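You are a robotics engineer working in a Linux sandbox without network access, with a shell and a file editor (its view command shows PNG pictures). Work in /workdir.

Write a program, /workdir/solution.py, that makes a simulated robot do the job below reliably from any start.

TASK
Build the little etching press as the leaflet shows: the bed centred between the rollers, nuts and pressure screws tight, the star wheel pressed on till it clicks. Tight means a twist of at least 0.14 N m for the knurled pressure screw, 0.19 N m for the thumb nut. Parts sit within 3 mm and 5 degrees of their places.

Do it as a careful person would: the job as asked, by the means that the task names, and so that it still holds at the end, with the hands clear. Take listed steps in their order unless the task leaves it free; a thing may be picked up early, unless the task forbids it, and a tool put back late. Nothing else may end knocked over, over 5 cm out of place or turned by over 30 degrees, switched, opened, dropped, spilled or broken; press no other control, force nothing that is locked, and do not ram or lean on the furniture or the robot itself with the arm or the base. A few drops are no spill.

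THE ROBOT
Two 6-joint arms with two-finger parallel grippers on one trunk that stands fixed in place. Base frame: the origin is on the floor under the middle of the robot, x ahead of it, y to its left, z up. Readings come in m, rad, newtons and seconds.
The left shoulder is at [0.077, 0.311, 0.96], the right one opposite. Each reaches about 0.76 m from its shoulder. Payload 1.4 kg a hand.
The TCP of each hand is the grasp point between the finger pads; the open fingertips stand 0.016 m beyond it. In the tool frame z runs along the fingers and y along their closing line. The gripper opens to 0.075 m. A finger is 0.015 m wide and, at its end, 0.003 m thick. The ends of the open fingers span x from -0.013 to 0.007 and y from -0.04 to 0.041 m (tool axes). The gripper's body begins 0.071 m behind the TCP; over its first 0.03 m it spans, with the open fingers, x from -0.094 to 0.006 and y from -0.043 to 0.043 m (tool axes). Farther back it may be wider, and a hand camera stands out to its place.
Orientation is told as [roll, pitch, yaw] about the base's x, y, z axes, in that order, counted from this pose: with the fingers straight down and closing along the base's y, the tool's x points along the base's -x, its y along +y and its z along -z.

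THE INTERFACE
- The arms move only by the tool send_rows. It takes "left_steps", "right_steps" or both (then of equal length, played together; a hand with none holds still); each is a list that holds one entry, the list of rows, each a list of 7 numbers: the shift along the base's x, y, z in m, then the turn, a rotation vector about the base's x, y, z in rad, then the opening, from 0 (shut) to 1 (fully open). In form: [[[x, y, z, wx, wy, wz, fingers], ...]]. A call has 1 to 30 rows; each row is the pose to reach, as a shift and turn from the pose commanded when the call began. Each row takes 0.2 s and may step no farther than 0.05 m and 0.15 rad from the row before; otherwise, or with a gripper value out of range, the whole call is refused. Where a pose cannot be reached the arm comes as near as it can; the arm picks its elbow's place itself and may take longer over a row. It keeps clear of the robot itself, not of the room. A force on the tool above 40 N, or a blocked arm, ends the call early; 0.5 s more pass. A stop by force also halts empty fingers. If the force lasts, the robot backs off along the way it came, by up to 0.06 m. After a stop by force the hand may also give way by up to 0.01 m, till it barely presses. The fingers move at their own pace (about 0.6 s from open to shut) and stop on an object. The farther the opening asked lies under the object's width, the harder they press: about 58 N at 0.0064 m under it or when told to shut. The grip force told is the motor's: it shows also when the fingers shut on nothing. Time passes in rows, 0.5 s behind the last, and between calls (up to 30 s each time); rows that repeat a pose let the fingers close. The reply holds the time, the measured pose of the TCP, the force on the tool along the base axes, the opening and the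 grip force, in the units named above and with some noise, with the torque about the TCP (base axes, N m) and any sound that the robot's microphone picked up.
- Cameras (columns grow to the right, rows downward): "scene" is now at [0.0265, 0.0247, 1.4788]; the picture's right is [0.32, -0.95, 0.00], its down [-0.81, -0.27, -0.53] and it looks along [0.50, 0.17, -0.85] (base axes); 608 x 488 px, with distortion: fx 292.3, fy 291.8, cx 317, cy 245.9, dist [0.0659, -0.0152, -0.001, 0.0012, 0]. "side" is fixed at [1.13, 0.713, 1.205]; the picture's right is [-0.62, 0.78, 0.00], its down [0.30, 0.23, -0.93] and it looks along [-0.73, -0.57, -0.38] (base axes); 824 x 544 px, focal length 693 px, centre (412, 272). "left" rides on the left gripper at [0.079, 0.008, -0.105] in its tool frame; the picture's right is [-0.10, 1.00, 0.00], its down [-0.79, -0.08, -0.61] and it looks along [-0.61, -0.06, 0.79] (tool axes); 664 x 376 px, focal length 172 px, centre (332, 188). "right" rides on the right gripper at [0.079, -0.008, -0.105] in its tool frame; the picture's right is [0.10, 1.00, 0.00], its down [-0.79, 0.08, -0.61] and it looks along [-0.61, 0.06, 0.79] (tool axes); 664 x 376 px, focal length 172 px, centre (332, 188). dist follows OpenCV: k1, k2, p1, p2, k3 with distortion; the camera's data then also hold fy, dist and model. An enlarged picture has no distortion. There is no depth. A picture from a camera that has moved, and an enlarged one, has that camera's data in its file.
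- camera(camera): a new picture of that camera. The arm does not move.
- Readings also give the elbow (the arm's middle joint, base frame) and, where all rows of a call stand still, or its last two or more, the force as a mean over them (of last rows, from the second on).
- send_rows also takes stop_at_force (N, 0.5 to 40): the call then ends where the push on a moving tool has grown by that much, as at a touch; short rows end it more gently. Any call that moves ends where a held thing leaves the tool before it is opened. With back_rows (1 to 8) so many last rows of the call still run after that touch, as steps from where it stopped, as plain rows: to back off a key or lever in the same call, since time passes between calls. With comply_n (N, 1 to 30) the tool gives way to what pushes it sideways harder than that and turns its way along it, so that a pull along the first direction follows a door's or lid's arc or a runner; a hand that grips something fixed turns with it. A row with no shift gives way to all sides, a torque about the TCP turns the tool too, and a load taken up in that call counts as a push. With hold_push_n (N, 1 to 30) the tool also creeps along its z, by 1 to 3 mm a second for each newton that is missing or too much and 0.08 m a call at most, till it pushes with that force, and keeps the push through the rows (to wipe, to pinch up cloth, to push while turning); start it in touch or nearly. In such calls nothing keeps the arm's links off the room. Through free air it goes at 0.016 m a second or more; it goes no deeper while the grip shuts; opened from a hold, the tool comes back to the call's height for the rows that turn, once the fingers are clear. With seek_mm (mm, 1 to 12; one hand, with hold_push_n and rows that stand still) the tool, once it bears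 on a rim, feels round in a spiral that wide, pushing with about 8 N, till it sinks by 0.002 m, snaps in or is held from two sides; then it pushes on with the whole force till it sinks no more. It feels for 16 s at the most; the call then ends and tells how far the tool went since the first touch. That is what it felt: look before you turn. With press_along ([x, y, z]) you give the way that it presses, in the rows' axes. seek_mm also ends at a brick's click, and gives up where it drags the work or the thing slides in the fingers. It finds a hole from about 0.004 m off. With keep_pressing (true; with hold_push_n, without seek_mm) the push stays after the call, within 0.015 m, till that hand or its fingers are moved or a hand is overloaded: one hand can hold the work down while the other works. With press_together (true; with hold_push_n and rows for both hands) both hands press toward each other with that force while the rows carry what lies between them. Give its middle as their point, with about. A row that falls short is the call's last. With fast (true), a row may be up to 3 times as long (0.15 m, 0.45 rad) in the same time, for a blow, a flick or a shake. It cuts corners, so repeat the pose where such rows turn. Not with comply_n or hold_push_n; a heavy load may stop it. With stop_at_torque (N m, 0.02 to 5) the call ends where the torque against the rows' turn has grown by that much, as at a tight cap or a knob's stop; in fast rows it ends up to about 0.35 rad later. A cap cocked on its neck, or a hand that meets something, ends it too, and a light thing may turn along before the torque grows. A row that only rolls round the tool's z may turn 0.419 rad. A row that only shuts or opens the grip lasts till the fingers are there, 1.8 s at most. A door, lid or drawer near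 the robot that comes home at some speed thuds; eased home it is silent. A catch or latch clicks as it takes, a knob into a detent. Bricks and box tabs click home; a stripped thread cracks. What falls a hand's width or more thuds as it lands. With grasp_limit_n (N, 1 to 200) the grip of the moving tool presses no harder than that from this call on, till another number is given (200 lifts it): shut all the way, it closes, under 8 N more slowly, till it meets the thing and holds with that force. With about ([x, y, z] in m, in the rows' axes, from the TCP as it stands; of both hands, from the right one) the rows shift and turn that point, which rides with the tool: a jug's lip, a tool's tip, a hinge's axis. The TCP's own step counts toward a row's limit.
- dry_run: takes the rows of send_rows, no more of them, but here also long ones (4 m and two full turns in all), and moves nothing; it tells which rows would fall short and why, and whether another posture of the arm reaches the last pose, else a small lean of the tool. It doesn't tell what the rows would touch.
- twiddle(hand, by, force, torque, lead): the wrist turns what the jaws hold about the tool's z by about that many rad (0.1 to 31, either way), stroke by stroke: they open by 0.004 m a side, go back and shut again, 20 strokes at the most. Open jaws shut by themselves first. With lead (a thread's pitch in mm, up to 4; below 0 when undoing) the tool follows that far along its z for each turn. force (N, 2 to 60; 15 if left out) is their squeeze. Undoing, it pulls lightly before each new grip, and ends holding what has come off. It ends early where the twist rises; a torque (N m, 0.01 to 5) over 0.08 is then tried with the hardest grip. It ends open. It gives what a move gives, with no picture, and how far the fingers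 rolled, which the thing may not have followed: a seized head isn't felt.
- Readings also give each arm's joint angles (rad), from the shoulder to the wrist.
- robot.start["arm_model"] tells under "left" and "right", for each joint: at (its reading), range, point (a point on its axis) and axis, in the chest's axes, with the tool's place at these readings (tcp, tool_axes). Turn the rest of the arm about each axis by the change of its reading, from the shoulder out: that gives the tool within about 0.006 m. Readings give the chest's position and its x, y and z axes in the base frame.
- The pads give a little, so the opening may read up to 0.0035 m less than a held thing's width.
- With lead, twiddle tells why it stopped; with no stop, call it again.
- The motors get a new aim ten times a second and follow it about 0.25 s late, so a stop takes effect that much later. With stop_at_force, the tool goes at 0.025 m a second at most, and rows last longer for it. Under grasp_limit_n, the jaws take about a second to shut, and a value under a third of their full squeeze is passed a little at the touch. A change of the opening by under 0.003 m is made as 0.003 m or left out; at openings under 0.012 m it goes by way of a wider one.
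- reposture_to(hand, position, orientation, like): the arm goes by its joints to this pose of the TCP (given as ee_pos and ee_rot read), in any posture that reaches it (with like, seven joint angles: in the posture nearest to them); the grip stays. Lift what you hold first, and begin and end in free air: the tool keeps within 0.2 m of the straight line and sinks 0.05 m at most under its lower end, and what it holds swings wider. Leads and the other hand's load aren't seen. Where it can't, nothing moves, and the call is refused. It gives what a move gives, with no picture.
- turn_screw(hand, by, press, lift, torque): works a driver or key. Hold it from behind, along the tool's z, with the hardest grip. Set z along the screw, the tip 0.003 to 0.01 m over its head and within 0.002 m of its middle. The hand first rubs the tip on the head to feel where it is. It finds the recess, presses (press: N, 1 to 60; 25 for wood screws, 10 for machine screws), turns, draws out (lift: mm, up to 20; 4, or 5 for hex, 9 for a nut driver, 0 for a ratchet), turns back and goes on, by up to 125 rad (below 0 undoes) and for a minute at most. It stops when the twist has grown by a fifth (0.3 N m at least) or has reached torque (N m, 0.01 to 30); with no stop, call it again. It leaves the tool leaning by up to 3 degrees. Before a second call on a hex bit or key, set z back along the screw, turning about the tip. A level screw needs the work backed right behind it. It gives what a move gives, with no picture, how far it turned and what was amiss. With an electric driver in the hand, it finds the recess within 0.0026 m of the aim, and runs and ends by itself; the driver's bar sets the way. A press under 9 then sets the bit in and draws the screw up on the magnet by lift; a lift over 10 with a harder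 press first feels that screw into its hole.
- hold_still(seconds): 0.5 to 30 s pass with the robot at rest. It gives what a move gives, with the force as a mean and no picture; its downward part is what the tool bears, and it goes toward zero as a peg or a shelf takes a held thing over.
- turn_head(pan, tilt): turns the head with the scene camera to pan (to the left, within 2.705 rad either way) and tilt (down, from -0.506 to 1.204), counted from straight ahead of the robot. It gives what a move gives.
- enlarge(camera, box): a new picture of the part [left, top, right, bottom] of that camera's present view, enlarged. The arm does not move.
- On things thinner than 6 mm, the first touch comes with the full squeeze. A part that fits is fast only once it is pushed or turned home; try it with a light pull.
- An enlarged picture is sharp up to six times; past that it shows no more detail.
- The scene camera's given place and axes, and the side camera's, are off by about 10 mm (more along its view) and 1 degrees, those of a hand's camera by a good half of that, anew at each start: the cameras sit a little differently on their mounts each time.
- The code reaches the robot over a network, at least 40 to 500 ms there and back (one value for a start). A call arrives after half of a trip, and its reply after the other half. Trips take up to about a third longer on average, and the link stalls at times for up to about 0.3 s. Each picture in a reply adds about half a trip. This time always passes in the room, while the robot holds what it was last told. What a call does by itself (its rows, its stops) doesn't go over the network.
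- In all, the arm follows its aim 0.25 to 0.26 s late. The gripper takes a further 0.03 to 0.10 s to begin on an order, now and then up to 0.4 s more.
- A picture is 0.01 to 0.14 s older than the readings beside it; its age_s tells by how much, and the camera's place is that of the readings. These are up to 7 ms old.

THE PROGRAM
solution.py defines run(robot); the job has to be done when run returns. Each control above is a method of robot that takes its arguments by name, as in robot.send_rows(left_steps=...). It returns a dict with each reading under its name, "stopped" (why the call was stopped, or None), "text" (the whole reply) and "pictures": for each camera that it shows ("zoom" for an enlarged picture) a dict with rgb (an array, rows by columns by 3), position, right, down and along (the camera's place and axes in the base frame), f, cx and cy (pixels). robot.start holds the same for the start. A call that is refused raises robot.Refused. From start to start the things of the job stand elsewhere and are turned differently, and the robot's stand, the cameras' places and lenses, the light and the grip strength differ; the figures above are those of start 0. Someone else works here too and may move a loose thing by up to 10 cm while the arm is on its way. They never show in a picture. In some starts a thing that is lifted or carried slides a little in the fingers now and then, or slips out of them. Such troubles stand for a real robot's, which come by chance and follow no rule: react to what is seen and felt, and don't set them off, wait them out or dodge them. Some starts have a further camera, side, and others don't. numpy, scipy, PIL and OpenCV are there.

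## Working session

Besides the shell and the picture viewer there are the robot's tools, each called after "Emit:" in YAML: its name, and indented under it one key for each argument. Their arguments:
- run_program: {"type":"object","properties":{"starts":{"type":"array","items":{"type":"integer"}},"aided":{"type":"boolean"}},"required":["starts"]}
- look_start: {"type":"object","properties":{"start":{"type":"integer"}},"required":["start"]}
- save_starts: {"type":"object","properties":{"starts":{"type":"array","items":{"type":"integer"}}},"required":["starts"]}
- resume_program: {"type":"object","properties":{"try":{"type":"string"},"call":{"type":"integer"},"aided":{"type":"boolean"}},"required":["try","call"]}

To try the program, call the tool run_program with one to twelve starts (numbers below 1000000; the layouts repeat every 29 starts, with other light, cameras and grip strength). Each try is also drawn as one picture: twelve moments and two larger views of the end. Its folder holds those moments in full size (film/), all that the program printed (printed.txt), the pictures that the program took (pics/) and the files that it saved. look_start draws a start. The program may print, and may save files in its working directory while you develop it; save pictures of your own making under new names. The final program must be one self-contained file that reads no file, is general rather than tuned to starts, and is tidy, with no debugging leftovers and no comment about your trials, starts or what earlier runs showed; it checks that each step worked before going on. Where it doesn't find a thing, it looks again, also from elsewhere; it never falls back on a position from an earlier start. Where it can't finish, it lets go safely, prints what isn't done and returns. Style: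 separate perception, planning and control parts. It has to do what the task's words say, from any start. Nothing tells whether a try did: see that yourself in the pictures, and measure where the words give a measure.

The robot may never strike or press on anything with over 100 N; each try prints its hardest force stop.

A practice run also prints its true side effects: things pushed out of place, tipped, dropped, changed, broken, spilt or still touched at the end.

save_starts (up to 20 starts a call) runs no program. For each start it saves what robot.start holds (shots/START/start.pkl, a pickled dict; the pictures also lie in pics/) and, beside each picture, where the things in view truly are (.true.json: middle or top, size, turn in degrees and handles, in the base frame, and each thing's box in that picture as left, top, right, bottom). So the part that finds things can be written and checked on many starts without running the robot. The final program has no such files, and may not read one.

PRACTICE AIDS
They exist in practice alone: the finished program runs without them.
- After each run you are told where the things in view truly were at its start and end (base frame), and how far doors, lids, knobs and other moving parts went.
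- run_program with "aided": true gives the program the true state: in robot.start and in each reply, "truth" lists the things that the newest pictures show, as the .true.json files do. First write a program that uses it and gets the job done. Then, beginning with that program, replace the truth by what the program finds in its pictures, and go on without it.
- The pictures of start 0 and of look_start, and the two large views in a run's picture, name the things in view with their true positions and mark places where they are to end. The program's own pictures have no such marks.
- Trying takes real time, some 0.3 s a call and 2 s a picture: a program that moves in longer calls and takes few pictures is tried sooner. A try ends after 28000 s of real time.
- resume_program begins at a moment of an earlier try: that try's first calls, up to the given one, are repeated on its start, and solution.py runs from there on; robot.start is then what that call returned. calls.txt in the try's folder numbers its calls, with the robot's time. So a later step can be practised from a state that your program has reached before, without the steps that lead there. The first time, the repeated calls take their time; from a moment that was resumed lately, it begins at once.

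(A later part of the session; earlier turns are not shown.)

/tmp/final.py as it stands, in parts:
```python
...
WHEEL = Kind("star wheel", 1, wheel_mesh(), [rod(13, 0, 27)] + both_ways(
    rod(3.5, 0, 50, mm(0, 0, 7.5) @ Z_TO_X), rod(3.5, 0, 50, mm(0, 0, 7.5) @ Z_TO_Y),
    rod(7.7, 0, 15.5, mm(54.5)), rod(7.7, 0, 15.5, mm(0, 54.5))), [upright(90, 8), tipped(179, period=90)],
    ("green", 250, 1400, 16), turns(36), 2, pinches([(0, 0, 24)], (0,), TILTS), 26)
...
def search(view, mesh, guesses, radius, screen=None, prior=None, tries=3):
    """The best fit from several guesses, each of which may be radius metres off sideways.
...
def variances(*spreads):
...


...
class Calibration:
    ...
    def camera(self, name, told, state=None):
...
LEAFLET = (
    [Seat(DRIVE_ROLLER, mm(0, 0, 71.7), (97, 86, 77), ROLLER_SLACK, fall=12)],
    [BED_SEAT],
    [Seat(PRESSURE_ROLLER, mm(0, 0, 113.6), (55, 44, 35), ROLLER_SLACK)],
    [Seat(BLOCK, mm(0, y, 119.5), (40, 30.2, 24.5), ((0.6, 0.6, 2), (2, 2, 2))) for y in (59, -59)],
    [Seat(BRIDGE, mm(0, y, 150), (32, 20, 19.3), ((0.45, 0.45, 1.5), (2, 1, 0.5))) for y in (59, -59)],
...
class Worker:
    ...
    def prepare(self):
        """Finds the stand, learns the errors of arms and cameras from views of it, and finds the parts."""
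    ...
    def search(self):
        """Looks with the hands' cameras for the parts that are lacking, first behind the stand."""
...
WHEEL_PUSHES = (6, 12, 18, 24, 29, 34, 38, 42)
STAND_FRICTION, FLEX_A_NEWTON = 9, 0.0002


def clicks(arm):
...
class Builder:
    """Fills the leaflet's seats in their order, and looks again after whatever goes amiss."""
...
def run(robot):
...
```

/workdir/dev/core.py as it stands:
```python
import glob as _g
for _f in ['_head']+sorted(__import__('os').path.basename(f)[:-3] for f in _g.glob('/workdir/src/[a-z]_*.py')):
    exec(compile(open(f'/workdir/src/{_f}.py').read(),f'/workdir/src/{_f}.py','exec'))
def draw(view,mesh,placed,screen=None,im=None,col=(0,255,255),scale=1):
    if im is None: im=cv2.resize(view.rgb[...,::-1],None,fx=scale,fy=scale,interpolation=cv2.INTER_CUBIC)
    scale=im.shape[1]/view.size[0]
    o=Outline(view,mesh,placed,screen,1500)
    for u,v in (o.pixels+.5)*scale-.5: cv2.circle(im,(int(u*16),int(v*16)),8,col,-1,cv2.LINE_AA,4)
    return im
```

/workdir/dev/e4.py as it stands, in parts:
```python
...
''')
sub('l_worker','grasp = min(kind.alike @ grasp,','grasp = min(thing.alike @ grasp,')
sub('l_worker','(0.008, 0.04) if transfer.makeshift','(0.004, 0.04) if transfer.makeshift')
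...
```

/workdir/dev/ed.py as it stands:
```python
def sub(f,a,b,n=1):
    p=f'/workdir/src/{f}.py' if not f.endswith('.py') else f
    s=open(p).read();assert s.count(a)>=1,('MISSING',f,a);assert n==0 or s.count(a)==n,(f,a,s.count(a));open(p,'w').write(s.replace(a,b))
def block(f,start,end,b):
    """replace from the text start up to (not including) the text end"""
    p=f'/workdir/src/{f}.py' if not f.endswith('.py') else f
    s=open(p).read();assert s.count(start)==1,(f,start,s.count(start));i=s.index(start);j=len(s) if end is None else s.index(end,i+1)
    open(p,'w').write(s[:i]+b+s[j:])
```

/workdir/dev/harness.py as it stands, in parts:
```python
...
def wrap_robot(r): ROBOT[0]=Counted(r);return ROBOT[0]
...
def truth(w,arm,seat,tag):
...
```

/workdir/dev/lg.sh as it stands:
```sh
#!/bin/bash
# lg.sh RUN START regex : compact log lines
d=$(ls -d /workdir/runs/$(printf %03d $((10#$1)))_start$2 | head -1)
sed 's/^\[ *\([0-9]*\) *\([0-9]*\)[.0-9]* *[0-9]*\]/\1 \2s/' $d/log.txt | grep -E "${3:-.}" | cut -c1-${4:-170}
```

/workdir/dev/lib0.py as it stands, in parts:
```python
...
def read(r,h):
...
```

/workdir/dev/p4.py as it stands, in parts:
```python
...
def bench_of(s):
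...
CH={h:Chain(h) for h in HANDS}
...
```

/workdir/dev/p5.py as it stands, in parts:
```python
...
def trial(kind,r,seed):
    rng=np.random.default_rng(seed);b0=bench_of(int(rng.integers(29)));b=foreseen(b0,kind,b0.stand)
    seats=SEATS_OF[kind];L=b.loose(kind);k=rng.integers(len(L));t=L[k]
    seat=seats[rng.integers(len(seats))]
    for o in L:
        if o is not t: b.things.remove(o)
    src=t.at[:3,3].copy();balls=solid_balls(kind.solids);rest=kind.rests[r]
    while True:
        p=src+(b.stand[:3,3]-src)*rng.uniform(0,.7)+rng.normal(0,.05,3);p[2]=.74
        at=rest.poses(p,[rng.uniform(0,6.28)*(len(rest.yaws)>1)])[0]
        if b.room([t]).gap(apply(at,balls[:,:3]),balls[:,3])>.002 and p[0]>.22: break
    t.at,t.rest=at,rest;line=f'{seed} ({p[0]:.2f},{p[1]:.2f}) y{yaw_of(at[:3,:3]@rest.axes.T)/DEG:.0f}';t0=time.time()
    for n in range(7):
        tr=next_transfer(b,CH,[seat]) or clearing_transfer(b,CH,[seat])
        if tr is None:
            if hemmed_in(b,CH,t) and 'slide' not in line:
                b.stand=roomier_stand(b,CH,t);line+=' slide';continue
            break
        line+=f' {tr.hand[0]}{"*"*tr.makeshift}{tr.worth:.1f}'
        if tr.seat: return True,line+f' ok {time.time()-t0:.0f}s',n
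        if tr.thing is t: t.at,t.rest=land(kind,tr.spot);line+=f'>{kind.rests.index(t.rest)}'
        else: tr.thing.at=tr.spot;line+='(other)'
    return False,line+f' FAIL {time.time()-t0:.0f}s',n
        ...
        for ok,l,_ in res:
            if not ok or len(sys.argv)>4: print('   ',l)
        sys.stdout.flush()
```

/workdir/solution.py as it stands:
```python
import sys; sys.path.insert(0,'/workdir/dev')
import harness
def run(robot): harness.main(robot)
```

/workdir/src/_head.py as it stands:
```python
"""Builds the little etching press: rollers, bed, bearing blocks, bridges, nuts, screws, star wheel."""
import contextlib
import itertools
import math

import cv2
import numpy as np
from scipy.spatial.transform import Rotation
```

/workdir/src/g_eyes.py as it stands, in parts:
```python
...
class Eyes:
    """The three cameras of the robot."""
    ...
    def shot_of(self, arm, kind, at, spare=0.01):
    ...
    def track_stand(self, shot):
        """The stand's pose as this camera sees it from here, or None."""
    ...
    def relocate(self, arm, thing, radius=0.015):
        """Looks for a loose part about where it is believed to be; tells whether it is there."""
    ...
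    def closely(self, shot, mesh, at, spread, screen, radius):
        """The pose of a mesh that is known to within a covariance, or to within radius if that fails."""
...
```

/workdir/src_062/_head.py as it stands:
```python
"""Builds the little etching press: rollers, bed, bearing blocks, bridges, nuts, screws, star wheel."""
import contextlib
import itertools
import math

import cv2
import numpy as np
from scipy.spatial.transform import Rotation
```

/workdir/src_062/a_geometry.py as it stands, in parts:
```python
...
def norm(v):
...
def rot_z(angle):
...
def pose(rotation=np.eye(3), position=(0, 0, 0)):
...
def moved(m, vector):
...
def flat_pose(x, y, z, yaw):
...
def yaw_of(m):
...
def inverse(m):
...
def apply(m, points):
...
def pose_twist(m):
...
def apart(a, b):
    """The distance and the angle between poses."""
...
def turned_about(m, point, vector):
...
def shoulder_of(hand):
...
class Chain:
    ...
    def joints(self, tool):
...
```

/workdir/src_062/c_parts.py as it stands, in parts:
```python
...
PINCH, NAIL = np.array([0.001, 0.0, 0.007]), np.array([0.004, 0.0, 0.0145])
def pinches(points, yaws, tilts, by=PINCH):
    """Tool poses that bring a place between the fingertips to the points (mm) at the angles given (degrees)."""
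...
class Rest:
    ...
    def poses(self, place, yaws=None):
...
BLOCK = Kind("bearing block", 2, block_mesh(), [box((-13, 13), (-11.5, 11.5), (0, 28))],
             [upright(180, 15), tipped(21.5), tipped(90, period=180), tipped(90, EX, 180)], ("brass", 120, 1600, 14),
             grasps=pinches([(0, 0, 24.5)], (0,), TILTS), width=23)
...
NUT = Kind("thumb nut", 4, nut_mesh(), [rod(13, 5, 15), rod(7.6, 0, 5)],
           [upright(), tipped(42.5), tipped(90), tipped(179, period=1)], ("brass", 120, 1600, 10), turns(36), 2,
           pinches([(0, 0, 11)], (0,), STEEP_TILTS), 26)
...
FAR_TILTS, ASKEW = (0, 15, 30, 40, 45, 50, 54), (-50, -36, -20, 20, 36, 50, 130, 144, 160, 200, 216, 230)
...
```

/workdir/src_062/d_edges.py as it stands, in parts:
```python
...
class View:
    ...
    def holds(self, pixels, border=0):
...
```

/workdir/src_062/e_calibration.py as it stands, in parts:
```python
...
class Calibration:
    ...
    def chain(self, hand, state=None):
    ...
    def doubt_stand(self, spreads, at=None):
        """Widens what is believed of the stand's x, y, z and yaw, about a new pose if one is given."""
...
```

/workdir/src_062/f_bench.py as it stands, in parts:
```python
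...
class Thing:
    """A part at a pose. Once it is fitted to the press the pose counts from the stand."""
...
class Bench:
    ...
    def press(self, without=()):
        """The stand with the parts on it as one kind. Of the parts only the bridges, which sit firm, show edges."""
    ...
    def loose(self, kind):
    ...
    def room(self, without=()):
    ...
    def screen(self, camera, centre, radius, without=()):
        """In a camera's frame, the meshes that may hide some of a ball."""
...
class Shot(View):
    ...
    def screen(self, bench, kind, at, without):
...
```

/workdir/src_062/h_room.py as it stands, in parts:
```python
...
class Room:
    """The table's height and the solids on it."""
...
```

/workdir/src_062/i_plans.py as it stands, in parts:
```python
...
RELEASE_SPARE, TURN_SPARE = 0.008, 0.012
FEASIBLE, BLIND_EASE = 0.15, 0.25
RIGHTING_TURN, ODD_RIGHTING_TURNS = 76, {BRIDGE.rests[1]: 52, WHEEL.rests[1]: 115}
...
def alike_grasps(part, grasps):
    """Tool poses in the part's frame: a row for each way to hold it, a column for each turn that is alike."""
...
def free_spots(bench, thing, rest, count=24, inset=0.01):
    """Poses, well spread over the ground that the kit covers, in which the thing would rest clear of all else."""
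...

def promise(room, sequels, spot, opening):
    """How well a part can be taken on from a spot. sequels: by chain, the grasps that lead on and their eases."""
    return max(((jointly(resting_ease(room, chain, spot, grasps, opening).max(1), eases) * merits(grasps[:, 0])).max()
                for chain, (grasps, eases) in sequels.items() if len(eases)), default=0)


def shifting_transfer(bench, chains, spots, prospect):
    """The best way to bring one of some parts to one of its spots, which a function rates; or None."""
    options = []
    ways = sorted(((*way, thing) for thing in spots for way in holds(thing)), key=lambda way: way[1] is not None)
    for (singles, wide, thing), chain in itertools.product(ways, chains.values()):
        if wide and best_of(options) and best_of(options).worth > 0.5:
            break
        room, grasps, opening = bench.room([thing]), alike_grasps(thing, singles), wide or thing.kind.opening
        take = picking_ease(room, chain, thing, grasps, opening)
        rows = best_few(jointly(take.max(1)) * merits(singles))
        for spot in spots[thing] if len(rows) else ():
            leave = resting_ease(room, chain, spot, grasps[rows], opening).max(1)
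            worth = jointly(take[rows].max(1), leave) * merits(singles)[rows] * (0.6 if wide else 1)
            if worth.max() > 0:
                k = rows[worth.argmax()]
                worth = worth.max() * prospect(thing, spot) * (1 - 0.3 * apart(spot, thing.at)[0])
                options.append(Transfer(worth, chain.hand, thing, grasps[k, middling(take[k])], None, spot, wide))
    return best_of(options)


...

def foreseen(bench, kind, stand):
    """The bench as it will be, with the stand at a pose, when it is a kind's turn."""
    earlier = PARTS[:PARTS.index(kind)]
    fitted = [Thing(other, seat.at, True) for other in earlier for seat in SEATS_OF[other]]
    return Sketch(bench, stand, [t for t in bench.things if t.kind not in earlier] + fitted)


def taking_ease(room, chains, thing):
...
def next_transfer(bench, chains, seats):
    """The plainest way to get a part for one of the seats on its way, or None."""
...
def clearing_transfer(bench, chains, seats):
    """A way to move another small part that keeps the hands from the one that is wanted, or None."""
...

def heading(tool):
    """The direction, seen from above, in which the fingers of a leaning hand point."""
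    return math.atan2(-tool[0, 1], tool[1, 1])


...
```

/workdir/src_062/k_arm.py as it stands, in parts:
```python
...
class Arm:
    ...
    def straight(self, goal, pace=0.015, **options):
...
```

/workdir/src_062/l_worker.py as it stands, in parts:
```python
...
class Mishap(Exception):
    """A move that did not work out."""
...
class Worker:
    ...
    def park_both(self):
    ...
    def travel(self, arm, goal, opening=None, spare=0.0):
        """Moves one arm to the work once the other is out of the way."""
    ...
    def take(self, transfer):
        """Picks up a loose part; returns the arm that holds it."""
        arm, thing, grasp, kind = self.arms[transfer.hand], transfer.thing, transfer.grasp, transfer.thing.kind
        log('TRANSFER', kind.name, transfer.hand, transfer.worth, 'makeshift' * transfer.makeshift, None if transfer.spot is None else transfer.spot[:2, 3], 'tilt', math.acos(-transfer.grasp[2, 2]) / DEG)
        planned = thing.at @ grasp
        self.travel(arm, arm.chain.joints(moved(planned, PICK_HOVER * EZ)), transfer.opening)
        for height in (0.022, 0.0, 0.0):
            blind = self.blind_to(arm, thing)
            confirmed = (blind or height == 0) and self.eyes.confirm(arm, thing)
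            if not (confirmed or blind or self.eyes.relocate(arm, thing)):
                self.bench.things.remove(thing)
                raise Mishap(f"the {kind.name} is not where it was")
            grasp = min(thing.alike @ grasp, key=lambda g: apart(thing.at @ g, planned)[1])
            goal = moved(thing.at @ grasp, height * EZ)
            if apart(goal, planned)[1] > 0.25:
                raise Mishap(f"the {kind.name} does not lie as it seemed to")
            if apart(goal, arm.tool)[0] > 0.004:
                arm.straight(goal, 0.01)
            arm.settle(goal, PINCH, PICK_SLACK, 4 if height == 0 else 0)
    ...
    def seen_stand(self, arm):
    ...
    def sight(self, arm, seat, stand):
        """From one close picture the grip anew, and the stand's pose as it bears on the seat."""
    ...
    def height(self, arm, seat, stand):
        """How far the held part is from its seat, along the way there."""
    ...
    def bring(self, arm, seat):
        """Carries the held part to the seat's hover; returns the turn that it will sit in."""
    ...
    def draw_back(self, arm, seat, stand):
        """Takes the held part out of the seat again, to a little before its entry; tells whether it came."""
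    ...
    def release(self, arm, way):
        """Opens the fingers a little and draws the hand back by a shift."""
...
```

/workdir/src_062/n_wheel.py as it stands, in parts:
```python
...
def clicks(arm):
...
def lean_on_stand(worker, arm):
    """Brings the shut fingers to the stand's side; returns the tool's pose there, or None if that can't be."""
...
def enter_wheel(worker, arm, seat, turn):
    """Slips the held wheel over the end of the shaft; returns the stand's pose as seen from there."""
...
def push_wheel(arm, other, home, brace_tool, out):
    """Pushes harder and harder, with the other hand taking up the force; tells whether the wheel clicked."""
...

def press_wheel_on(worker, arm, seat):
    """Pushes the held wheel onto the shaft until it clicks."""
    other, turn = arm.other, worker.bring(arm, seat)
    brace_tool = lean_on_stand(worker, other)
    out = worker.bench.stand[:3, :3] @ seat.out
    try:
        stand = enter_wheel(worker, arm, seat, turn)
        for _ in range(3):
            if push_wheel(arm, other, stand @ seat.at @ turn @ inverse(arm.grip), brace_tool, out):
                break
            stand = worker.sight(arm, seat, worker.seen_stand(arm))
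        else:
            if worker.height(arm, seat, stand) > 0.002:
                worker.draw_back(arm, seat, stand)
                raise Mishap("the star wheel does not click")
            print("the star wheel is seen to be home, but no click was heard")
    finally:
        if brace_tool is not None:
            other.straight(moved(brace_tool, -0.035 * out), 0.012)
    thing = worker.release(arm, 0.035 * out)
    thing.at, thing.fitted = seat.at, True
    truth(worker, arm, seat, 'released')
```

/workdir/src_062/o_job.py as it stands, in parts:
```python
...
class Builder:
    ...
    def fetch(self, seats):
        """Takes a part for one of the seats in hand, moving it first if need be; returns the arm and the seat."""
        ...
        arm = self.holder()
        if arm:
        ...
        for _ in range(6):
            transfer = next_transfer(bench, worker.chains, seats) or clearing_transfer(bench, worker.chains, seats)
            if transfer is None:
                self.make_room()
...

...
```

```bash
cd /workdir/dev; python - <<'E'
from ed import *
sub('l_worker','''        planned = thing.at @ grasp
        self.travel(arm, arm.chain.joints(moved(planned, PICK_HOVER * EZ)), transfer.opening)
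''','''        expected, planned = thing.at, thing.at @ grasp
        self.travel(arm, arm.chain.joints(moved(planned, PICK_HOVER * EZ)), transfer.opening)
''')
sub('l_worker','''            if not (confirmed or blind or self.eyes.relocate(arm, thing)):
''','''            found = confirmed or blind or self.eyes.relocate(arm, thing)
            ends_in_doubt = kind is DRIVE_ROLLER and apart(thing.at, expected)[0] > 0.6 * DRIVE_END
            if ends_in_doubt or not found:
''')
E
cat p4.py | head -20; cat ../src/h_room.py | sed -n 1,100p; cat > u3.py <<'E'
from p5 import *
b0=bench_of(198%29);b=foreseen(b0,BLOCK,b0.stand);L=b.loose(BLOCK);b.things.remove(L[1]);t=L[0]
seats=SEATS_OF[BLOCK][:1];b.things.append(Thing(BLOCK,SEATS_OF[BLOCK][1].at,True))
for yaw in range(0,180,15):
    rest=BLOCK.rests[3];t.at,t.rest=rest.poses((.725,-.178,.74),[yaw*DEG])[0],rest
    tr=next_transfer(b,CH,seats);cl=None if tr else clearing_transfer(b,CH,seats)
    print(yaw,'take %.2f'%taking_ease(b.room([t]),CH,t),'free %.2f'%taking_ease(Room(.74,TRUNK),CH,t),tr and tr.worth,cl and cl.thing.kind.name)
E
python u3.py
```

```text
from layouts import *;import time,sys
class Cal0:
    def stand(s): return s.S
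def bench_of(s):
    c=Cal0();b=Bench(c)
    for k,m in layout(s):
        if k is STAND: c.S=m
        else: b.things.append(Thing(k,m))
    b.note_ground();return b
CH={h:Chain(h) for h in HANDS}
if __name__=='__main__':
  for s in map(int,sys.argv[1:]):
    b=bench_of(s);line=[]
    for g in LEAFLET:
        seats=list(g);k=g[0].kind
        while seats and b.loose(k):
            t=direct_transfer(b,CH,seats)
            if not t:
                t0=time.time();t=staging_transfer(b,CH,seats)
                if t:
# ======================================================================================
# Planning: how much room the arm has
# ======================================================================================
def finger_balls():
    """Balls (x, y, z, radius in mm) that fill a finger whose inner face is at y = 0."""
    heights, backs, halves = (-52, -39, -19, 1, 14.4), (-92, -60, -38, -19, -5), (10.5, 8, 4.4, 2.5, 1.6)
    balls = []
    for z in (14.4, 10, 5, -1, -8, -17, -27, -39, -52):
        radius, back = np.interp(z, heights, halves), np.interp(z, heights, backs)
        count = int((7 - back) / max(1.4 * radius, 6.5)) + 1
        balls += [(x, radius + 0.05 * (14 - z), z, radius) for x in np.linspace(back + radius, 7 - radius, count)]
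    return np.array(balls) / 1000


FINGER_BALLS = finger_balls()
BODY_BALLS = np.array([(x, y, -77, 11) for x in np.linspace(-81, -6, 6) for y in (-34, 34)]
                      + [(x, y, -70, 5) for x in (-90, 1) for y in np.linspace(-38, 38, 11)]
                      + [(x, y, -77, 11) for x in (-81, -6) for y in (-17, 0, 17)]
                      + [(-44, 0, z, 34) for z in (-100, -135, -170)] + [(-76, 0, -100, 19)]
                      + [(x, 3, -120, 9) for x in np.linspace(-2, 62, 6)] + [(87, 9, -119, 22)]) / 1000
LINK_BALLS = ((2, np.array([(x, 0, 60, 42) for x in (60, 110, 160, 205, 245)]) / 1000),
              (3, np.array([(0, 0, -37, 42), (50, 0, -74, 36), (75, 0, -74, 36)]) / 1000))
SIGHT_LINE = np.linspace((0.079, 0, -0.105), PINCH, 15)[:10]
STEADY_ELBOW = 1.0


def hand_balls(hand, width):
    one = FINGER_BALLS + [0, width / 2, 0, 0]
    return np.concatenate([one, one * [1, -1, 1, 1], BODY_BALLS * [1, side_of(hand), 1, 1]])


def solid_balls(solids):
    """Balls that roughly fill the solids."""
    balls = []
    for frame, half, grown in solids:
        half = half + [grown, grown, 0]
        radius = max(half.min(), 0.006)
        lines = [np.linspace(-1, 1, int(h / radius) + 1) * (h - radius) if h > radius else [0] for h in half]
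        balls += [np.r_[apply(frame, p), radius] for p in itertools.product(*lines)]
    return np.array(balls)


def placed_solids(kind, at):
    return [(at @ frame, half, grown) for frame, half, grown in kind.solids]


def gaps(points, solid):
    frame, half, grown = solid
    over = np.abs((points - frame[:3, 3]) @ frame[:3, :3]) - half
    across = np.hypot(*np.maximum(over[:, :2], 0).T) + np.minimum(over[:, :2].max(1), 0) - grown
    return np.hypot(np.maximum(across, 0), np.maximum(over[:, 2], 0)) + np.minimum(np.maximum(across, over[:, 2]), 0)


class Room:
    """The table's height and the solids on it."""
    FAR = 0.03

    def __init__(self, table, solids):
        self.table, self.solids = table, solids

    def gap(self, centres, radii):
        """For each set of balls the least gap to a solid, up to FAR."""
        points, radii = centres.reshape(-1, 3), np.broadcast_to(radii, centres.shape[:-1]).ravel()
        least = np.full(len(points), self.FAR)
        columns = np.ascontiguousarray(points.T)
        for solid in self.solids:
            frame, half, grown = solid
            extent = np.abs(frame[:3, :3]) @ (half + [grown, grown, 0]) + self.FAR
            near = np.flatnonzero((np.abs(columns - frame[:3, 3:]) - radii < extent[:, None]).all(0))
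            least[near] = np.minimum(least[near], gaps(points[near], solid) - radii[near])
        return least.reshape(centres.shape[:-1]).min(-1)

    def blinds(self, tools):
        """For each tool pose, whether something tall stands between the hand's camera and its fingertips."""
        return self.gap(np.maximum(apply(tools, SIGHT_LINE), [-np.inf, -np.inf, self.table + 0.07]), 0.006) < 0

    def clearance(self, chain, q, balls):
        """For each posture the gap of the arm, with these balls on its tool, to the solids and to the table."""
        links = chain.links(q)
        groups = [(links[-1], balls)] + [(links[k], some) for k, some in LINK_BALLS]
        centres = np.concatenate([apply(m, some[:, :3]) for m, some in groups], -2)
        radii = np.concatenate([some[:, 3] for _, some in groups])
        return self.gap(centres, radii), (centres[..., 2] - radii).min(-1) - self.table

    def ease(self, chain, tools, width, way, ample=0.005):
        """From 0 (impossible) to 1: how freely the hand gets to each tool pose by the shift way, backwards."""
        flat, balls = tools.reshape(-1, 4, 4), hand_balls(chain.hand, width)
        result = 1.0 * ((flat[:, 2, :3] @ balls[:, :3].T - balls[:, 3]).min(1) + flat[:, 2, 3] > self.table - 0.001)
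        for share in np.roll(np.linspace(0, 1, int(norm(way) / 0.008) + 2), 1):
            left = np.flatnonzero(result > 0)
            q = chain.joints(moved(flat[left], way * share))
            reach = np.clip(np.minimum(chain.margin(q) / 0.25, (q[:, 2] - JOINT_LOW[2]) / STEADY_ELBOW), 0, 1) ** 0.5
            if reach.any():
                beside, under = self.clearance(chain, q[reach > 0], balls)
                reach[reach > 0] = np.minimum(reach[reach > 0], np.clip(beside / ample, 0, 1) * (under > -0.001))
            result[left] = np.minimum(result[left], reach)
        return result.reshape(tools.shape[:-2])

    def route(self, chain, start, goal, balls, climbs=(0,)):
        """Postures from start to goal, over the things on the table, with the climb spread over a share of the way."""
0 take 0.00 free 0.00 None None
15 take 0.15 free 0.15 0.08708858886463187 None
30 take 0.00 free 0.00 None None
45 take 0.00 free 0.00 None None
60 take 0.00 free 0.00 None None
75 take 0.00 free 0.00 None None
90 take 0.00 free 0.00 None None
105 take 0.15 free 0.15 0.04650214466149818 None
120 take 0.00 free 0.00 None None
135 take 0.00 free 0.00 None None
150 take 0.00 free 0.00 None None
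165 take 0.00 free 0.00 None None
```

```bash
cd /workdir/dev; grep -n -A8 "^def pinches" ../src/c_parts.py; sed -n 134,150p ../src/c_parts.py; python - <<'E'
from ed import *
sub('i_plans','''def promise(room''','''def askew_holds(thing):
    """The same for a small fallen part that is pinched from any side, and turns as the fingers shut."""
    grasps = pinches([(0, 0, 1000 * thing.rest.height + 3)], range(0, 360, 8), FAR_TILTS, (PINCH + NAIL) / 2)
    return [(inverse(thing.rest.at) @ grasps, 0.048)]


def promise(room''')
sub('i_plans','def shifting_transfer(bench, chains, spots, prospect):','def shifting_transfer(bench, chains, spots, prospect, askew=False):')
sub('i_plans','''    ways = sorted(((*way, thing) for thing in spots for way in holds(thing)), key=lambda way: way[1] is not None)
''','''    ways = [(*way, thing) for thing in spots for way in (askew_holds if askew else holds)(thing)]
    ways.sort(key=lambda way: way[1] is not None)
''')
sub('i_plans','''        room, grasps, opening = bench.room([thing]), alike_grasps(thing, singles), wide or thing.kind.opening
''','''        room, opening = bench.room([thing]), wide or thing.kind.opening
        grasps = singles[:, None] if askew else alike_grasps(thing, singles)
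''')
sub('i_plans','''def foreseen(''','''def retrieving_transfer(bench, chains, seats):
    """For a fallen block or nut that no hand can take squarely: a way to lay it nearer the robot, or None."""
    spots = {thing: free_spots(bench, thing, thing.rest, 12, 0.04) for thing in bench.loose(seats[0].kind)
             if thing.fallen and thing.kind in (BLOCK, NUT)}
    return shifting_transfer(bench, chains, spots, lambda _, spot: max(
        1 - 3 * abs(norm((spot[:3, 3] - shoulder_of(hand))[:2]) - HANDY_REACH) for hand in HANDS), askew=True)


def foreseen(''')
sub('i_plans','FEASIBLE, BLIND_EASE = 0.15, 0.25','FEASIBLE, BLIND_EASE, HANDY_REACH = 0.15, 0.25, 0.38')
sub('o_job','''            transfer = next_transfer(bench, worker.chains, seats) or clearing_transfer(bench, worker.chains, seats)
''','''            transfer = any_transfer(bench, worker.chains, seats)
''')
sub('i_plans','''def heading(tool):''','''def any_transfer(bench, chains, seats):
    """The next move toward filling one of the seats, however roundabout, or None."""
    plans = next_transfer, clearing_transfer, retrieving_transfer
    return next(filter(None, (plan(bench, chains, seats) for plan in plans)), None)


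def heading(tool):''')
E
grep -n "^PINCH\|NAIL =" ../src/*.py; sed -i 's/cl=None if tr else clearing_transfer(b,CH,seats)/t0=time.time();cl=None if tr else retrieving_transfer(b,CH,seats)/; s/cl and cl.thing.kind.name)/cl and (cl.hand,round(cl.worth,2),cl.spot[:2,3].round(2),round(math.acos(-(t.at@cl.grasp)[2,2])\/DEG)),round(time.time()-t0,1))/' u3.py; python u3.py
```

```text
105:def pinches(points, yaws, tilts, by=PINCH):
106-    """Tool poses that bring a place between the fingertips to the points (mm) at the angles given (degrees)."""
107-    yaw, tilt = (a.ravel() * DEG for a in np.meshgrid(yaws, tilts, indexing="ij"))
108-    axes = rot_z(yaw) @ rot_y(-tilt) @ FINGERS_DOWN
109-    return np.concatenate([pose(axes, np.array(point) / 1000 - axes @ by) for point in points])
110-
111-
112-class Rest:
113-    """A way for a part to lie on the table, with the point spot of it over the place.
    """What is known of a sort of part.

    patch: the colour, the least and the most area (mm2) and the height (mm) of the patch that gives it away.
    alike: the turns that leave it the same. axis: the one that it is round about.
    grasps: the tool poses that hold it, at the opening width. rests: how it is laid out, and how else it may lie."""

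    def __init__(self, name, count, mesh, solids, rests, patch=(None, 0, 0, 0), alike=turns(2), axis=None, grasps=None,
                 width=0):
        self.name, self.count, self.mesh, self.solids, self.patch = name, count, mesh, solids, patch[:3]
        self.alike, self.axis, self.grasps, self.spot = alike, axis, grasps, patch[3] / 1000 * EZ
        self.width, self.opening = width / 1000, width / 1000 + 0.016
        self.rests = [Rest(mesh, self.spot, *rest) for rest in rests]
        self.on_table = next((rest for rest in self.rests if not rest.lift), None)
        corners = mesh.corners.reshape(-1, 3)
        self.bounds = np.array(list(itertools.product(*zip(corners.min(0), corners.max(0)))))
        self.middle = self.bounds.mean(0)
        self.radius = float(np.linalg.norm(corners - self.middle, axis=1).max())
../src/c_parts.py:102:PINCH, NAIL = np.array([0.001, 0.0, 0.007]), np.array([0.004, 0.0, 0.0145])
0 take 0.00 free 0.00 None ('right', np.float64(0.36), array([ 0.44, -0.27]), 54) 0.7
15 take 0.15 free 0.15 0.08708858886463187 None 0.0
30 take 0.00 free 0.00 None ('right', np.float64(0.29), array([ 0.44, -0.27]), 54) 0.8
45 take 0.00 free 0.00 None ('right', np.float64(0.26), array([ 0.44, -0.27]), 54) 0.9
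60 take 0.00 free 0.00 None ('right', np.float64(0.23), array([ 0.44, -0.27]), 54) 1.1
75 take 0.00 free 0.00 None ('right', np.float64(0.21), array([ 0.44, -0.27]), 54) 0.9
90 take 0.00 free 0.00 None ('right', np.float64(0.18), array([ 0.44, -0.27]), 54) 0.9
105 take 0.15 free 0.15 0.04650214466149818 None 0.0
120 take 0.00 free 0.00 None ('right', np.float64(0.17), array([ 0.43, -0.29]), 54) 0.8
135 take 0.00 free 0.00 None ('right', np.float64(0.22), array([ 0.43, -0.29]), 54) 0.6
150 take 0.00 free 0.00 None ('right', np.float64(0.24), array([ 0.43, -0.29]), 54) 0.6
165 take 0.00 free 0.00 None ('right', np.float64(0.27), array([ 0.43, -0.29]), 54) 0.5
```

```bash
cd /workdir/dev; nproc; python - <<'E'
s=open('p5.py').read()
s=s.replace("tr=next_transfer(b,CH,[seat]) or clearing_transfer(b,CH,[seat])","tr=next_transfer(b,CH,[seat]) or clearing_transfer(b,CH,[seat])\n        if tr is None:\n            tr=retrieving_transfer(b,CH,[seat])\n            if tr: line+=' ASKEW';tr.spot=turned_about(tr.spot,apply(tr.spot,kind.spot),rng.uniform(-.7,.7)*EZ)")
s=s.replace("rng.uniform(0,.7)+rng.normal(0,.05,3)","rng.uniform(0,.7)+rng.normal(0,.11,3)+[.08,0,0]").replace("and p[0]>.22","and .22<p[0]<b.stand[0,3]+.3")
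s=s.replace("if not ok or len","if not ok or 'ASKEW' in l or len")
open('p5w.py','w').write(s)
from ed import *
block('n_wheel','def press_wheel_on(',None,'''def wheel_is_fast(worker, arm, seat, stand):
    """Whether the held wheel is still seen to be home after a light pull."""
    out, point = stand[:3, :3] @ seat.out, arm.grip[:3, 3]
    arm.press(moved(arm.tool, 0.005 * out), point, 3 * out)
    return worker.height(arm, seat, worker.sight(arm, seat, stand)) < 0.002


def wheel_stays_on(worker, arm, thing):
    """Whether the hand or the head sees the wheel on the shaft once it is let go."""
    for viewer in (arm, None):
        if viewer is None:
            worker.park_both()
        at = worker.seen_stand(viewer) @ thing.at
        shot = worker.eyes.shot_of(viewer, WHEEL, at)
        seen = worker.eyes.closely(shot, WHEEL.mesh, at, WHEEL_PLAY, shot.screen(worker.bench, WHEEL, at, [thing]), 0.006)
        log('wheel on', None if seen is None else (pose_twist(inverse(at) @ seen) * 1000).round(1))
        if seen is not None and apart(seen, at)[0] < 0.005:
            return True
    return False


def press_wheel_on(worker, arm, seat):
    """Pushes the held wheel onto the shaft until it clicks."""
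    other, turn = arm.other, worker.bring(arm, seat)
    brace_tool = lean_on_stand(worker, other)
    out = worker.bench.stand[:3, :3] @ seat.out
    try:
        stand = enter_wheel(worker, arm, seat, turn)
        for _ in range(3):
            if push_wheel(arm, other, stand @ seat.at @ turn @ inverse(arm.grip), brace_tool, out):
                break
            stand = worker.sight(arm, seat, worker.seen_stand(arm))
        else:
            if not wheel_is_fast(worker, arm, seat, stand):
                worker.draw_back(arm, seat, stand)
                raise Mishap("the star wheel does not click")
            print("the star wheel is home and fast, but no click was heard")
    finally:
        if brace_tool is not None:
            other.straight(moved(brace_tool, -0.035 * out), 0.012)
    thing = worker.release(arm, 0.035 * out)
    spin = yaw_of(inverse(stand @ seat.at) @ thing.at)
    thing.at, thing.fitted = seat.at @ pose(rot_z(spin)), True
    truth(worker, arm, seat, 'released')
    if not wheel_stays_on(worker, arm, thing):
        worker.bench.things.remove(thing)
        raise Mishap("the star wheel is not seen on the shaft")
''')
E
export OMP_NUM_THREADS=1; (timeout 560 python p5w.py BLOCK 1,2,3 25 > /tmp/pb.txt 2>&1 &) ; timeout 560 python p5w.py NUT 1,2,3 16 > /tmp/pn.txt 2>&1; cat /tmp/pb.txt /tmp/pn.txt
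```

```text
2
bearing block 1 23 / 25 moves 0.5 9s each
    3 (0.48,0.02) y172 ASKEW l*0.5>1 l0.7 ok 24s
    5 (0.64,-0.04) y147 ASKEW r*0.5>1 r0.8>0 l0.7 ok 30s
    6 (0.61,-0.09) y-54 ASKEW r*0.5>1 l0.6 ok 25s
    10 (0.48,0.17) y-53 ASKEW l*0.4>1 l0.6 ok 26s
    12 (0.60,0.09) y-119 ASKEW l*0.4>1 l0.5 ok 22s
    18 (0.85,0.20) y-95 FAIL 21s
    20 (0.73,-0.16) y36 FAIL 21s
    21 (0.68,-0.13) y152 ASKEW r*0.5>1 l0.6 ok 27s
bearing block 2 23 / 25 moves 1.7 10s each
    10 (0.48,0.17) y-53 ASKEW l*0.2>2 r*0.4>2 r*0.4>0 l0.7 ok 35s
    12 (0.60,0.09) y-119 ASKEW l*0.3>2 l*0.5>2 l*0.4>0 r0.6 ok 28s
    18 (0.85,0.20) y-95 FAIL 25s
    20 (0.73,-0.16) y36 FAIL 22s
thumb nut 1 16 / 16 moves 0.3 8s each
    5 (0.60,-0.03) y147 ASKEW r*0.6>1 r0.7 ok 57s
    9 (0.73,-0.17) y114 ASKEW r*0.4>1 r1.0 ok 61s
thumb nut 2 16 / 16 moves 1.0 16s each
    9 (0.73,-0.17) y114 ASKEW r*0.3>2 r0.9 ok 68s
```

```bash
cd /workdir/dev; pkill -f p5w.py; python - <<'E'
from ed import *
sub('n_wheel','STAND_FRICTION, FLEX_A_NEWTON = 9, 0.0002\n','STAND_FRICTION, FLEX_A_NEWTON = 9, 0.0002\nWHEEL_PLAY = variances([0.001] * 3, [0.02, 0.02, 0.06])\n')
sub('n_wheel','''        shot = worker.eyes.shot_of(viewer, WHEEL, at)
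        seen = worker.eyes.closely(shot, WHEEL.mesh, at, WHEEL_PLAY, shot.screen(worker.bench, WHEEL, at, [thing]), 0.006)
''','''        shot = eyes.shot_of(viewer, WHEEL, at)
        seen = eyes.closely(shot, WHEEL.mesh, at, WHEEL_PLAY, shot.screen(worker.bench, WHEEL, at, [thing]), 0.006)
''')
sub('n_wheel','''    for viewer in (arm, None):
''','''    eyes = worker.eyes
    for viewer in (arm, None):
''')
E
python make.py /tmp/final.py; echo released > flags.txt; cat > exp198.py <<'E'
import harness,core
from core import *
def main(robot):
    robot=harness.wrap_robot(robot);pics={}
    for n in ('scene','left','right'):
        r=robot.camera(camera=n);pics[n]=r['pictures'][n]
    robot.start=dict(robot.hold_still(seconds=.5),pictures=pics)
    b=Builder(robot);w=b.worker
    b.done=[LEAFLET[0][0],LEAFLET[1][0],LEAFLET[2][0],LEAFLET[3][1]]
    b.bench.things=[Thing(s.kind,s.at,True) for s in b.done]
    w.prepare();w.search();b.home=b.bench.stand
    def init(s,r): s.__dict__.update(b.__dict__)
    core.Builder.__init__=init
    try: core.run(robot)
    except harness.Abort: pass
E
printf "import sys; sys.path.insert(0,'/workdir/dev')\nimport exp198\ndef run(robot): exp198.main(robot)\n" > ../solution.py; tail -2 ../runs/062_start198/calls.txt
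```

```text
undefined set()
2890 lines; long: []
280 588.8 s enlarge
281 590.1 s enlarge
```

Emit:
resume_program:
  try: "062_start198"
  call: 281

```text
start 198: the program crashed; ended at 603 s after 13 calls; force stops 0; side effects: none; picture: runs/064_start198/film.png
truly, at the start (base frame, m): press stand middle [0.429, 0.033, 0.825], turned -96.0 degrees; long drive roller middle [0.363, 0.347, 0.765], turned 31.0 degrees; short pressure roller middle [0.43, 0.386, 0.765], turned -168.0 degrees; press bed middle [0.479, 0.19, 0.751], turned -90.0 degrees; bearing block middle [0.513, -0.397, 0.754], turned -109.0 degrees; bridge middle [0.635, 0.364, 0.748], turned 92.0 degrees; bearing block middle [0.357, -0.197, 0.754], turned -180.0 degrees; bridge middle [0.668, 0.204, 0.748], turned 26.0 degrees; knurled pressure screw middle [0.611, -0.315, 0.768], turned -81.0 degrees; thumb nut middle [0.412, -0.132, 0.747], turned -76.0 degrees; thumb nut middle [0.494, -0.247, 0.747], turned -84.0 degrees; knurled pressure screw middle [0.62, -0.374, 0.768], turned -81.0 degrees; thumb nut middle [0.427, -0.194, 0.747], turned 5.0 degrees; thumb nut middle [0.365, -0.277, 0.747], turned -111.0 degrees; star wheel middle [0.621, -0.159, 0.754], turned -49.0 degrees; roller cradle middle [0.394, 0.372, 0.747], turned -69.0 degrees
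truly, at the end (base frame, m): press stand middle [0.429, 0.033, 0.825], turned -96.0 degrees; long drive roller middle [0.427, 0.023, 0.812], turned -6.0 degrees; short pressure roller middle [0.428, 0.034, 0.854], turned -6.0 degrees; press bed middle [0.429, 0.034, 0.841], turned -96.0 degrees; bearing block middle [0.725, -0.178, 0.751], turned 90.0 degrees; bridge middle [0.635, 0.364, 0.748], turned 92.0 degrees; bearing block middle [0.422, -0.026, 0.874], turned 84.0 degrees; bridge middle [0.668, 0.204, 0.748], turned 26.0 degrees; knurled pressure screw middle [0.611, -0.315, 0.768], turned -81.0 degrees; thumb nut middle [0.412, -0.132, 0.747], turned -76.0 degrees; thumb nut middle [0.494, -0.247, 0.747], turned -84.0 degrees; knurled pressure screw middle [0.62, -0.374, 0.768], turned -81.0 degrees; thumb nut middle [0.427, -0.194, 0.747], turned 5.0 degrees; thumb nut middle [0.365, -0.277, 0.747], turned -111.0 degrees; star wheel middle [0.621, -0.159, 0.754], turned -49.0 degrees; roller cradle middle [0.393, 0.372, 0.747], turned -69.0 degrees
Traceback (most recent call last):
  File "solution.py", line 3, in run
    def run(robot): exp198.main(robot)
                    ~~~~~~~~~~~^^^^^^^
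  File "/workdir/dev/exp198.py", line 11, in main
    w.prepare();w.search();b.home=b.bench.stand
    ~~~~~~~~~^^
  File "/workdir/src/l_worker.py", line 61, in prepare
    raise Mishap("the stand is not in sight")
core.Mishap: the stand is not in sight
```

```bash
cd /workdir/dev; python - <<'E'
from ed import *
sub('/workdir/dev/exp198.py','    w.prepare();','''    def seeded():
        at=flat_pose(.429,.033,.74,-6*DEG);w.calibration.doubt_stand([.02,.02,.03,.05],at)
        return w.eyes.track_stand(w.eyes.shot_of(None,STAND,at,.02)) is not None
    Eyes.find_stand=lambda s:seeded()
    w.prepare();''')
E
```

```text
(no output)
```

Emit:
resume_program:
  try: "062_start198"
  call: 281

```text
start 198: the program ran to its end; ended at 2529 s after 924 calls; force stops 0; side effects: none; picture: runs/065_start198/film.png
truly, at the start (base frame, m): press stand middle [0.429, 0.033, 0.825], turned -96.0 degrees; long drive roller middle [0.363, 0.347, 0.765], turned 31.0 degrees; short pressure roller middle [0.43, 0.386, 0.765], turned -168.0 degrees; press bed middle [0.479, 0.19, 0.751], turned -90.0 degrees; bearing block middle [0.513, -0.397, 0.754], turned -109.0 degrees; bridge middle [0.635, 0.364, 0.748], turned 92.0 degrees; bearing block middle [0.357, -0.197, 0.754], turned -180.0 degrees; bridge middle [0.668, 0.204, 0.748], turned 26.0 degrees; knurled pressure screw middle [0.611, -0.315, 0.768], turned -81.0 degrees; thumb nut middle [0.412, -0.132, 0.747], turned -76.0 degrees; thumb nut middle [0.494, -0.247, 0.747], turned -84.0 degrees; knurled pressure screw middle [0.62, -0.374, 0.768], turned -81.0 degrees; thumb nut middle [0.427, -0.194, 0.747], turned 5.0 degrees; thumb nut middle [0.365, -0.277, 0.747], turned -111.0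 degrees; star wheel middle [0.621, -0.159, 0.754], turned -49.0 degrees; roller cradle middle [0.394, 0.372, 0.747], turned -69.0 degrees
truly, at the end (base frame, m): press stand middle [0.428, 0.033, 0.825], turned -96.0 degrees; long drive roller middle [0.427, 0.023, 0.812], turned -6.0 degrees; short pressure roller middle [0.428, 0.035, 0.854], turned -6.0 degrees; press bed middle [0.429, 0.035, 0.841], turned -96.0 degrees; bearing block middle [0.434, 0.092, 0.874], turned -96.0 degrees; bridge middle [0.435, 0.093, 0.898], turned 84.0 degrees; bearing block middle [0.423, -0.025, 0.874], turned 84.0 degrees; bridge middle [0.422, -0.026, 0.898], turned 84.0 degrees; knurled pressure screw middle [0.422, -0.026, 0.914], turned -31.0 degrees; thumb nut middle [0.478, 0.088, 0.909], turned -37.0 degrees; thumb nut middle [0.39, 0.096, 0.909], turned -89.0 degrees; knurled pressure screw middle [0.435, 0.093, 0.914], turned -1.0 degrees; thumb nut middle [0.466, -0.03, 0.909], turned 14.0 degrees; thumb nut middle [0.379, -0.021, 0.909], turned -107.0 degrees; star wheel middle [0.42, -0.05, 0.812], turned 174.0 degrees; roller cradle middle [0.393, 0.372, 0.747], turned -69.0 degrees
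trouble: the right arm was stopped on its way: stopped in row 11 (right hand): the held thing left the tool; the commanded pose is now the measured one
trouble: the bearing block is not in the hand
the press is built
```

```bash
cd /workdir; dev/lg.sh 65 198 'TRANSFER bear|MISHAP|ADDED bear|righting|DONE|wheel on|width|close.*wheel' 150 | awk 'NR<34 || /wheel/'
```

```text
65 673s ADDED bearing block [716.29, -167.16, 752.87] [90.0, 0.0, 0.0] 0.781
66 673s righting 14.000 0 later
66 673s righting 14.000 12 later
66 673s righting 14.000 24 later
66 673s righting 14.000 0 later
66 673s righting 14.000 12 later
66 673s righting 14.000 24 later
66 673s TRANSFER bearing block right 0.183 makeshift [0.43, -0.25] tilt 118.394
81 738s width 0.028 [-0.1, -0.4, -0.2]
90 754s righting 14.000 0 now
90 754s TRANSFER bearing block right 0.666 makeshift [0.44, -0.24] tilt 67.500
101 779s width 0.025 [-1.4, 0.5, 0.4]
106 787s MISHAP the right arm was stopped on its way: stopped in row 11 (right hand): the held thing left the tool; the commanded pose is now the meas
118 797s ADDED bearing block [374.03, -256.37, 753.92] [90.0, 0.0, 0.0] 0.721
119 797s righting 14.000 0 later
119 797s TRANSFER bearing block right 0.436 makeshift [0.38, -0.21] tilt 90.000
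130 830s width 0.027 [-0.3, -0.7, 0.0]
139 845s righting 14.000 0 now
139 845s TRANSFER bearing block right 1.200 makeshift [0.38, -0.22] tilt 45.000
149 869s width 0.025 [-0.5, 0.5, 0.6]
152 873s MISHAP the bearing block is not in the hand 
161 884s ADDED bearing block [393.87, -197.85, 742.96] [0.0, 0.0, 0.0] 0.794
162 884s TRANSFER bearing block right 0.594  None tilt 50.000
169 902s width 0.022 [-0.4, -0.8, 0.2]
193 940s DONE bearing block [0.0, 59.0]
202 961s width 0.021 [-1.3, 0.5, -0.9]
224 994s DONE bridge [0.0, 59.0]
240 1020s width 0.021 [3.5, 0.0, 0.5]
263 1055s DONE bridge [0.0, -59.0]
272 1071s width 0.024 [-0.8, 0.6, 0.1]
366 1275s DONE thumb nut [44.0, 59.0]
374 1294s width 0.024 [-0.5, 0.6, 0.0]
469 1506s DONE thumb nut [44.0, -59.0]
877 2440s close 374 right star wheel 0.79 n373 f308 [-0.8, -2.7, 0.3, -7.2, 1.9, -2.5]
881 2446s close 375 right star wheel 0.78 n363 f310 [0.2, 0.7, 0.5, -7.7, 3.6, -1.8]
884 2450s close 376 right star wheel 0.81 n366 f313 [-0.3, 0.1, 0.5, -6.8, 0.5, 1.1]
890 2465s close 378 right star wheel 0.76 n347 f295 [0.2, -0.1, -0.2, -1.3, 5.2, 6.2]
896 2476s close 380 right star wheel 0.76 n346 f295 [-0.1, 0.1, 0.1, -2.3, 1.3, 1.2]
904 2488s close 382 right star wheel 0.76 n346 f295 [0.3, 0.0, -0.1, -1.6, -7.9, -5.7]
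920 2515s close 385 right star wheel 0.70 n373 f316 [0.8, -0.3, 0.5, 5.0, -6.2, 6.2]
920 2515s wheel on [0.8, -0.3, 0.5, 5.0, -6.2, 6.2]
920 2515s DONE star wheel [0.0, -70.0]
```

```bash
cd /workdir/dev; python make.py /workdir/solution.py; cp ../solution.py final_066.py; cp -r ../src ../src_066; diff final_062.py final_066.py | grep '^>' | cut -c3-
```

```text
undefined set()
2890 lines; long: []
ROLLERS, DRIVE_END = (DRIVE_ROLLER, PRESSURE_ROLLER), 0.024
        """The rollers differ only in one end of the shaft, so each is tried either way round, both with its body
        and with either of its ends where the sighting has them."""
        places = [sighting.at @ shift(y=along) for along in (0, -DRIVE_END, DRIVE_END)]
        rivals = [self.lying(shot, kind, kind.rests[way], [at @ turn for at in places], 0.004)
FEASIBLE, BLIND_EASE, HANDY_REACH = 0.15, 0.25, 0.38
def askew_holds(thing):
    """The same for a small fallen part that is pinched from any side, and turns as the fingers shut."""
    grasps = pinches([(0, 0, 1000 * thing.rest.height + 3)], range(0, 360, 8), FAR_TILTS, (PINCH + NAIL) / 2)
    return [(inverse(thing.rest.at) @ grasps, 0.048)]


def shifting_transfer(bench, chains, spots, prospect, askew=False):
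    ways = [(*way, thing) for thing in spots for way in (askew_holds if askew else holds)(thing)]
    ways.sort(key=lambda way: way[1] is not None)
        room, opening = bench.room([thing]), wide or thing.kind.opening
        grasps = singles[:, None] if askew else alike_grasps(thing, singles)
def retrieving_transfer(bench, chains, seats):
    """For a fallen block or nut that no hand can take squarely: a way to lay it nearer the robot, or None."""
    spots = {thing: free_spots(bench, thing, thing.rest, 12, 0.04) for thing in bench.loose(seats[0].kind)
             if thing.fallen and thing.kind in (BLOCK, NUT)}
    return shifting_transfer(bench, chains, spots, lambda _, spot: max(
        1 - 3 * abs(norm((spot[:3, 3] - shoulder_of(hand))[:2]) - HANDY_REACH) for hand in HANDS), askew=True)


def any_transfer(bench, chains, seats):
    """The next move toward filling one of the seats, however roundabout, or None."""
    plans = next_transfer, clearing_transfer, retrieving_transfer
    return next(filter(None, (plan(bench, chains, seats) for plan in plans)), None)


        expected, planned = thing.at, thing.at @ grasp
            found = confirmed or blind or self.eyes.relocate(arm, thing)
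            ends_in_doubt = kind is DRIVE_ROLLER and apart(thing.at, expected)[0] > 0.6 * DRIVE_END
            if ends_in_doubt or not found:
WHEEL_PLAY = variances([0.001] * 3, [0.02, 0.02, 0.06])
def wheel_is_fast(worker, arm, seat, stand):
    """Whether the held wheel is still seen to be home after a light pull."""
    out, point = stand[:3, :3] @ seat.out, arm.grip[:3, 3]
    arm.press(moved(arm.tool, 0.005 * out), point, 3 * out)
    return worker.height(arm, seat, worker.sight(arm, seat, stand)) < 0.002


def wheel_stays_on(worker, arm, thing):
    """Whether the hand or the head sees the wheel on the shaft once it is let go."""
    eyes = worker.eyes
    for viewer in (arm, None):
        if viewer is None:
            worker.park_both()
        at = worker.seen_stand(viewer) @ thing.at
        shot = eyes.shot_of(viewer, WHEEL, at)
        seen = eyes.closely(shot, WHEEL.mesh, at, WHEEL_PLAY, shot.screen(worker.bench, WHEEL, at, [thing]), 0.006)
        if seen is not None and apart(seen, at)[0] < 0.005:
            return True
    return False


            if not wheel_is_fast(worker, arm, seat, stand):
            print("the star wheel is home and fast, but no click was heard")
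    spin = yaw_of(inverse(stand @ seat.at) @ thing.at)
    thing.at, thing.fitted = seat.at @ pose(rot_z(spin)), True
    if not wheel_stays_on(worker, arm, thing):
        worker.bench.things.remove(thing)
        raise Mishap("the star wheel is not seen on the shaft")
            transfer = any_transfer(bench, worker.chains, seats)
```

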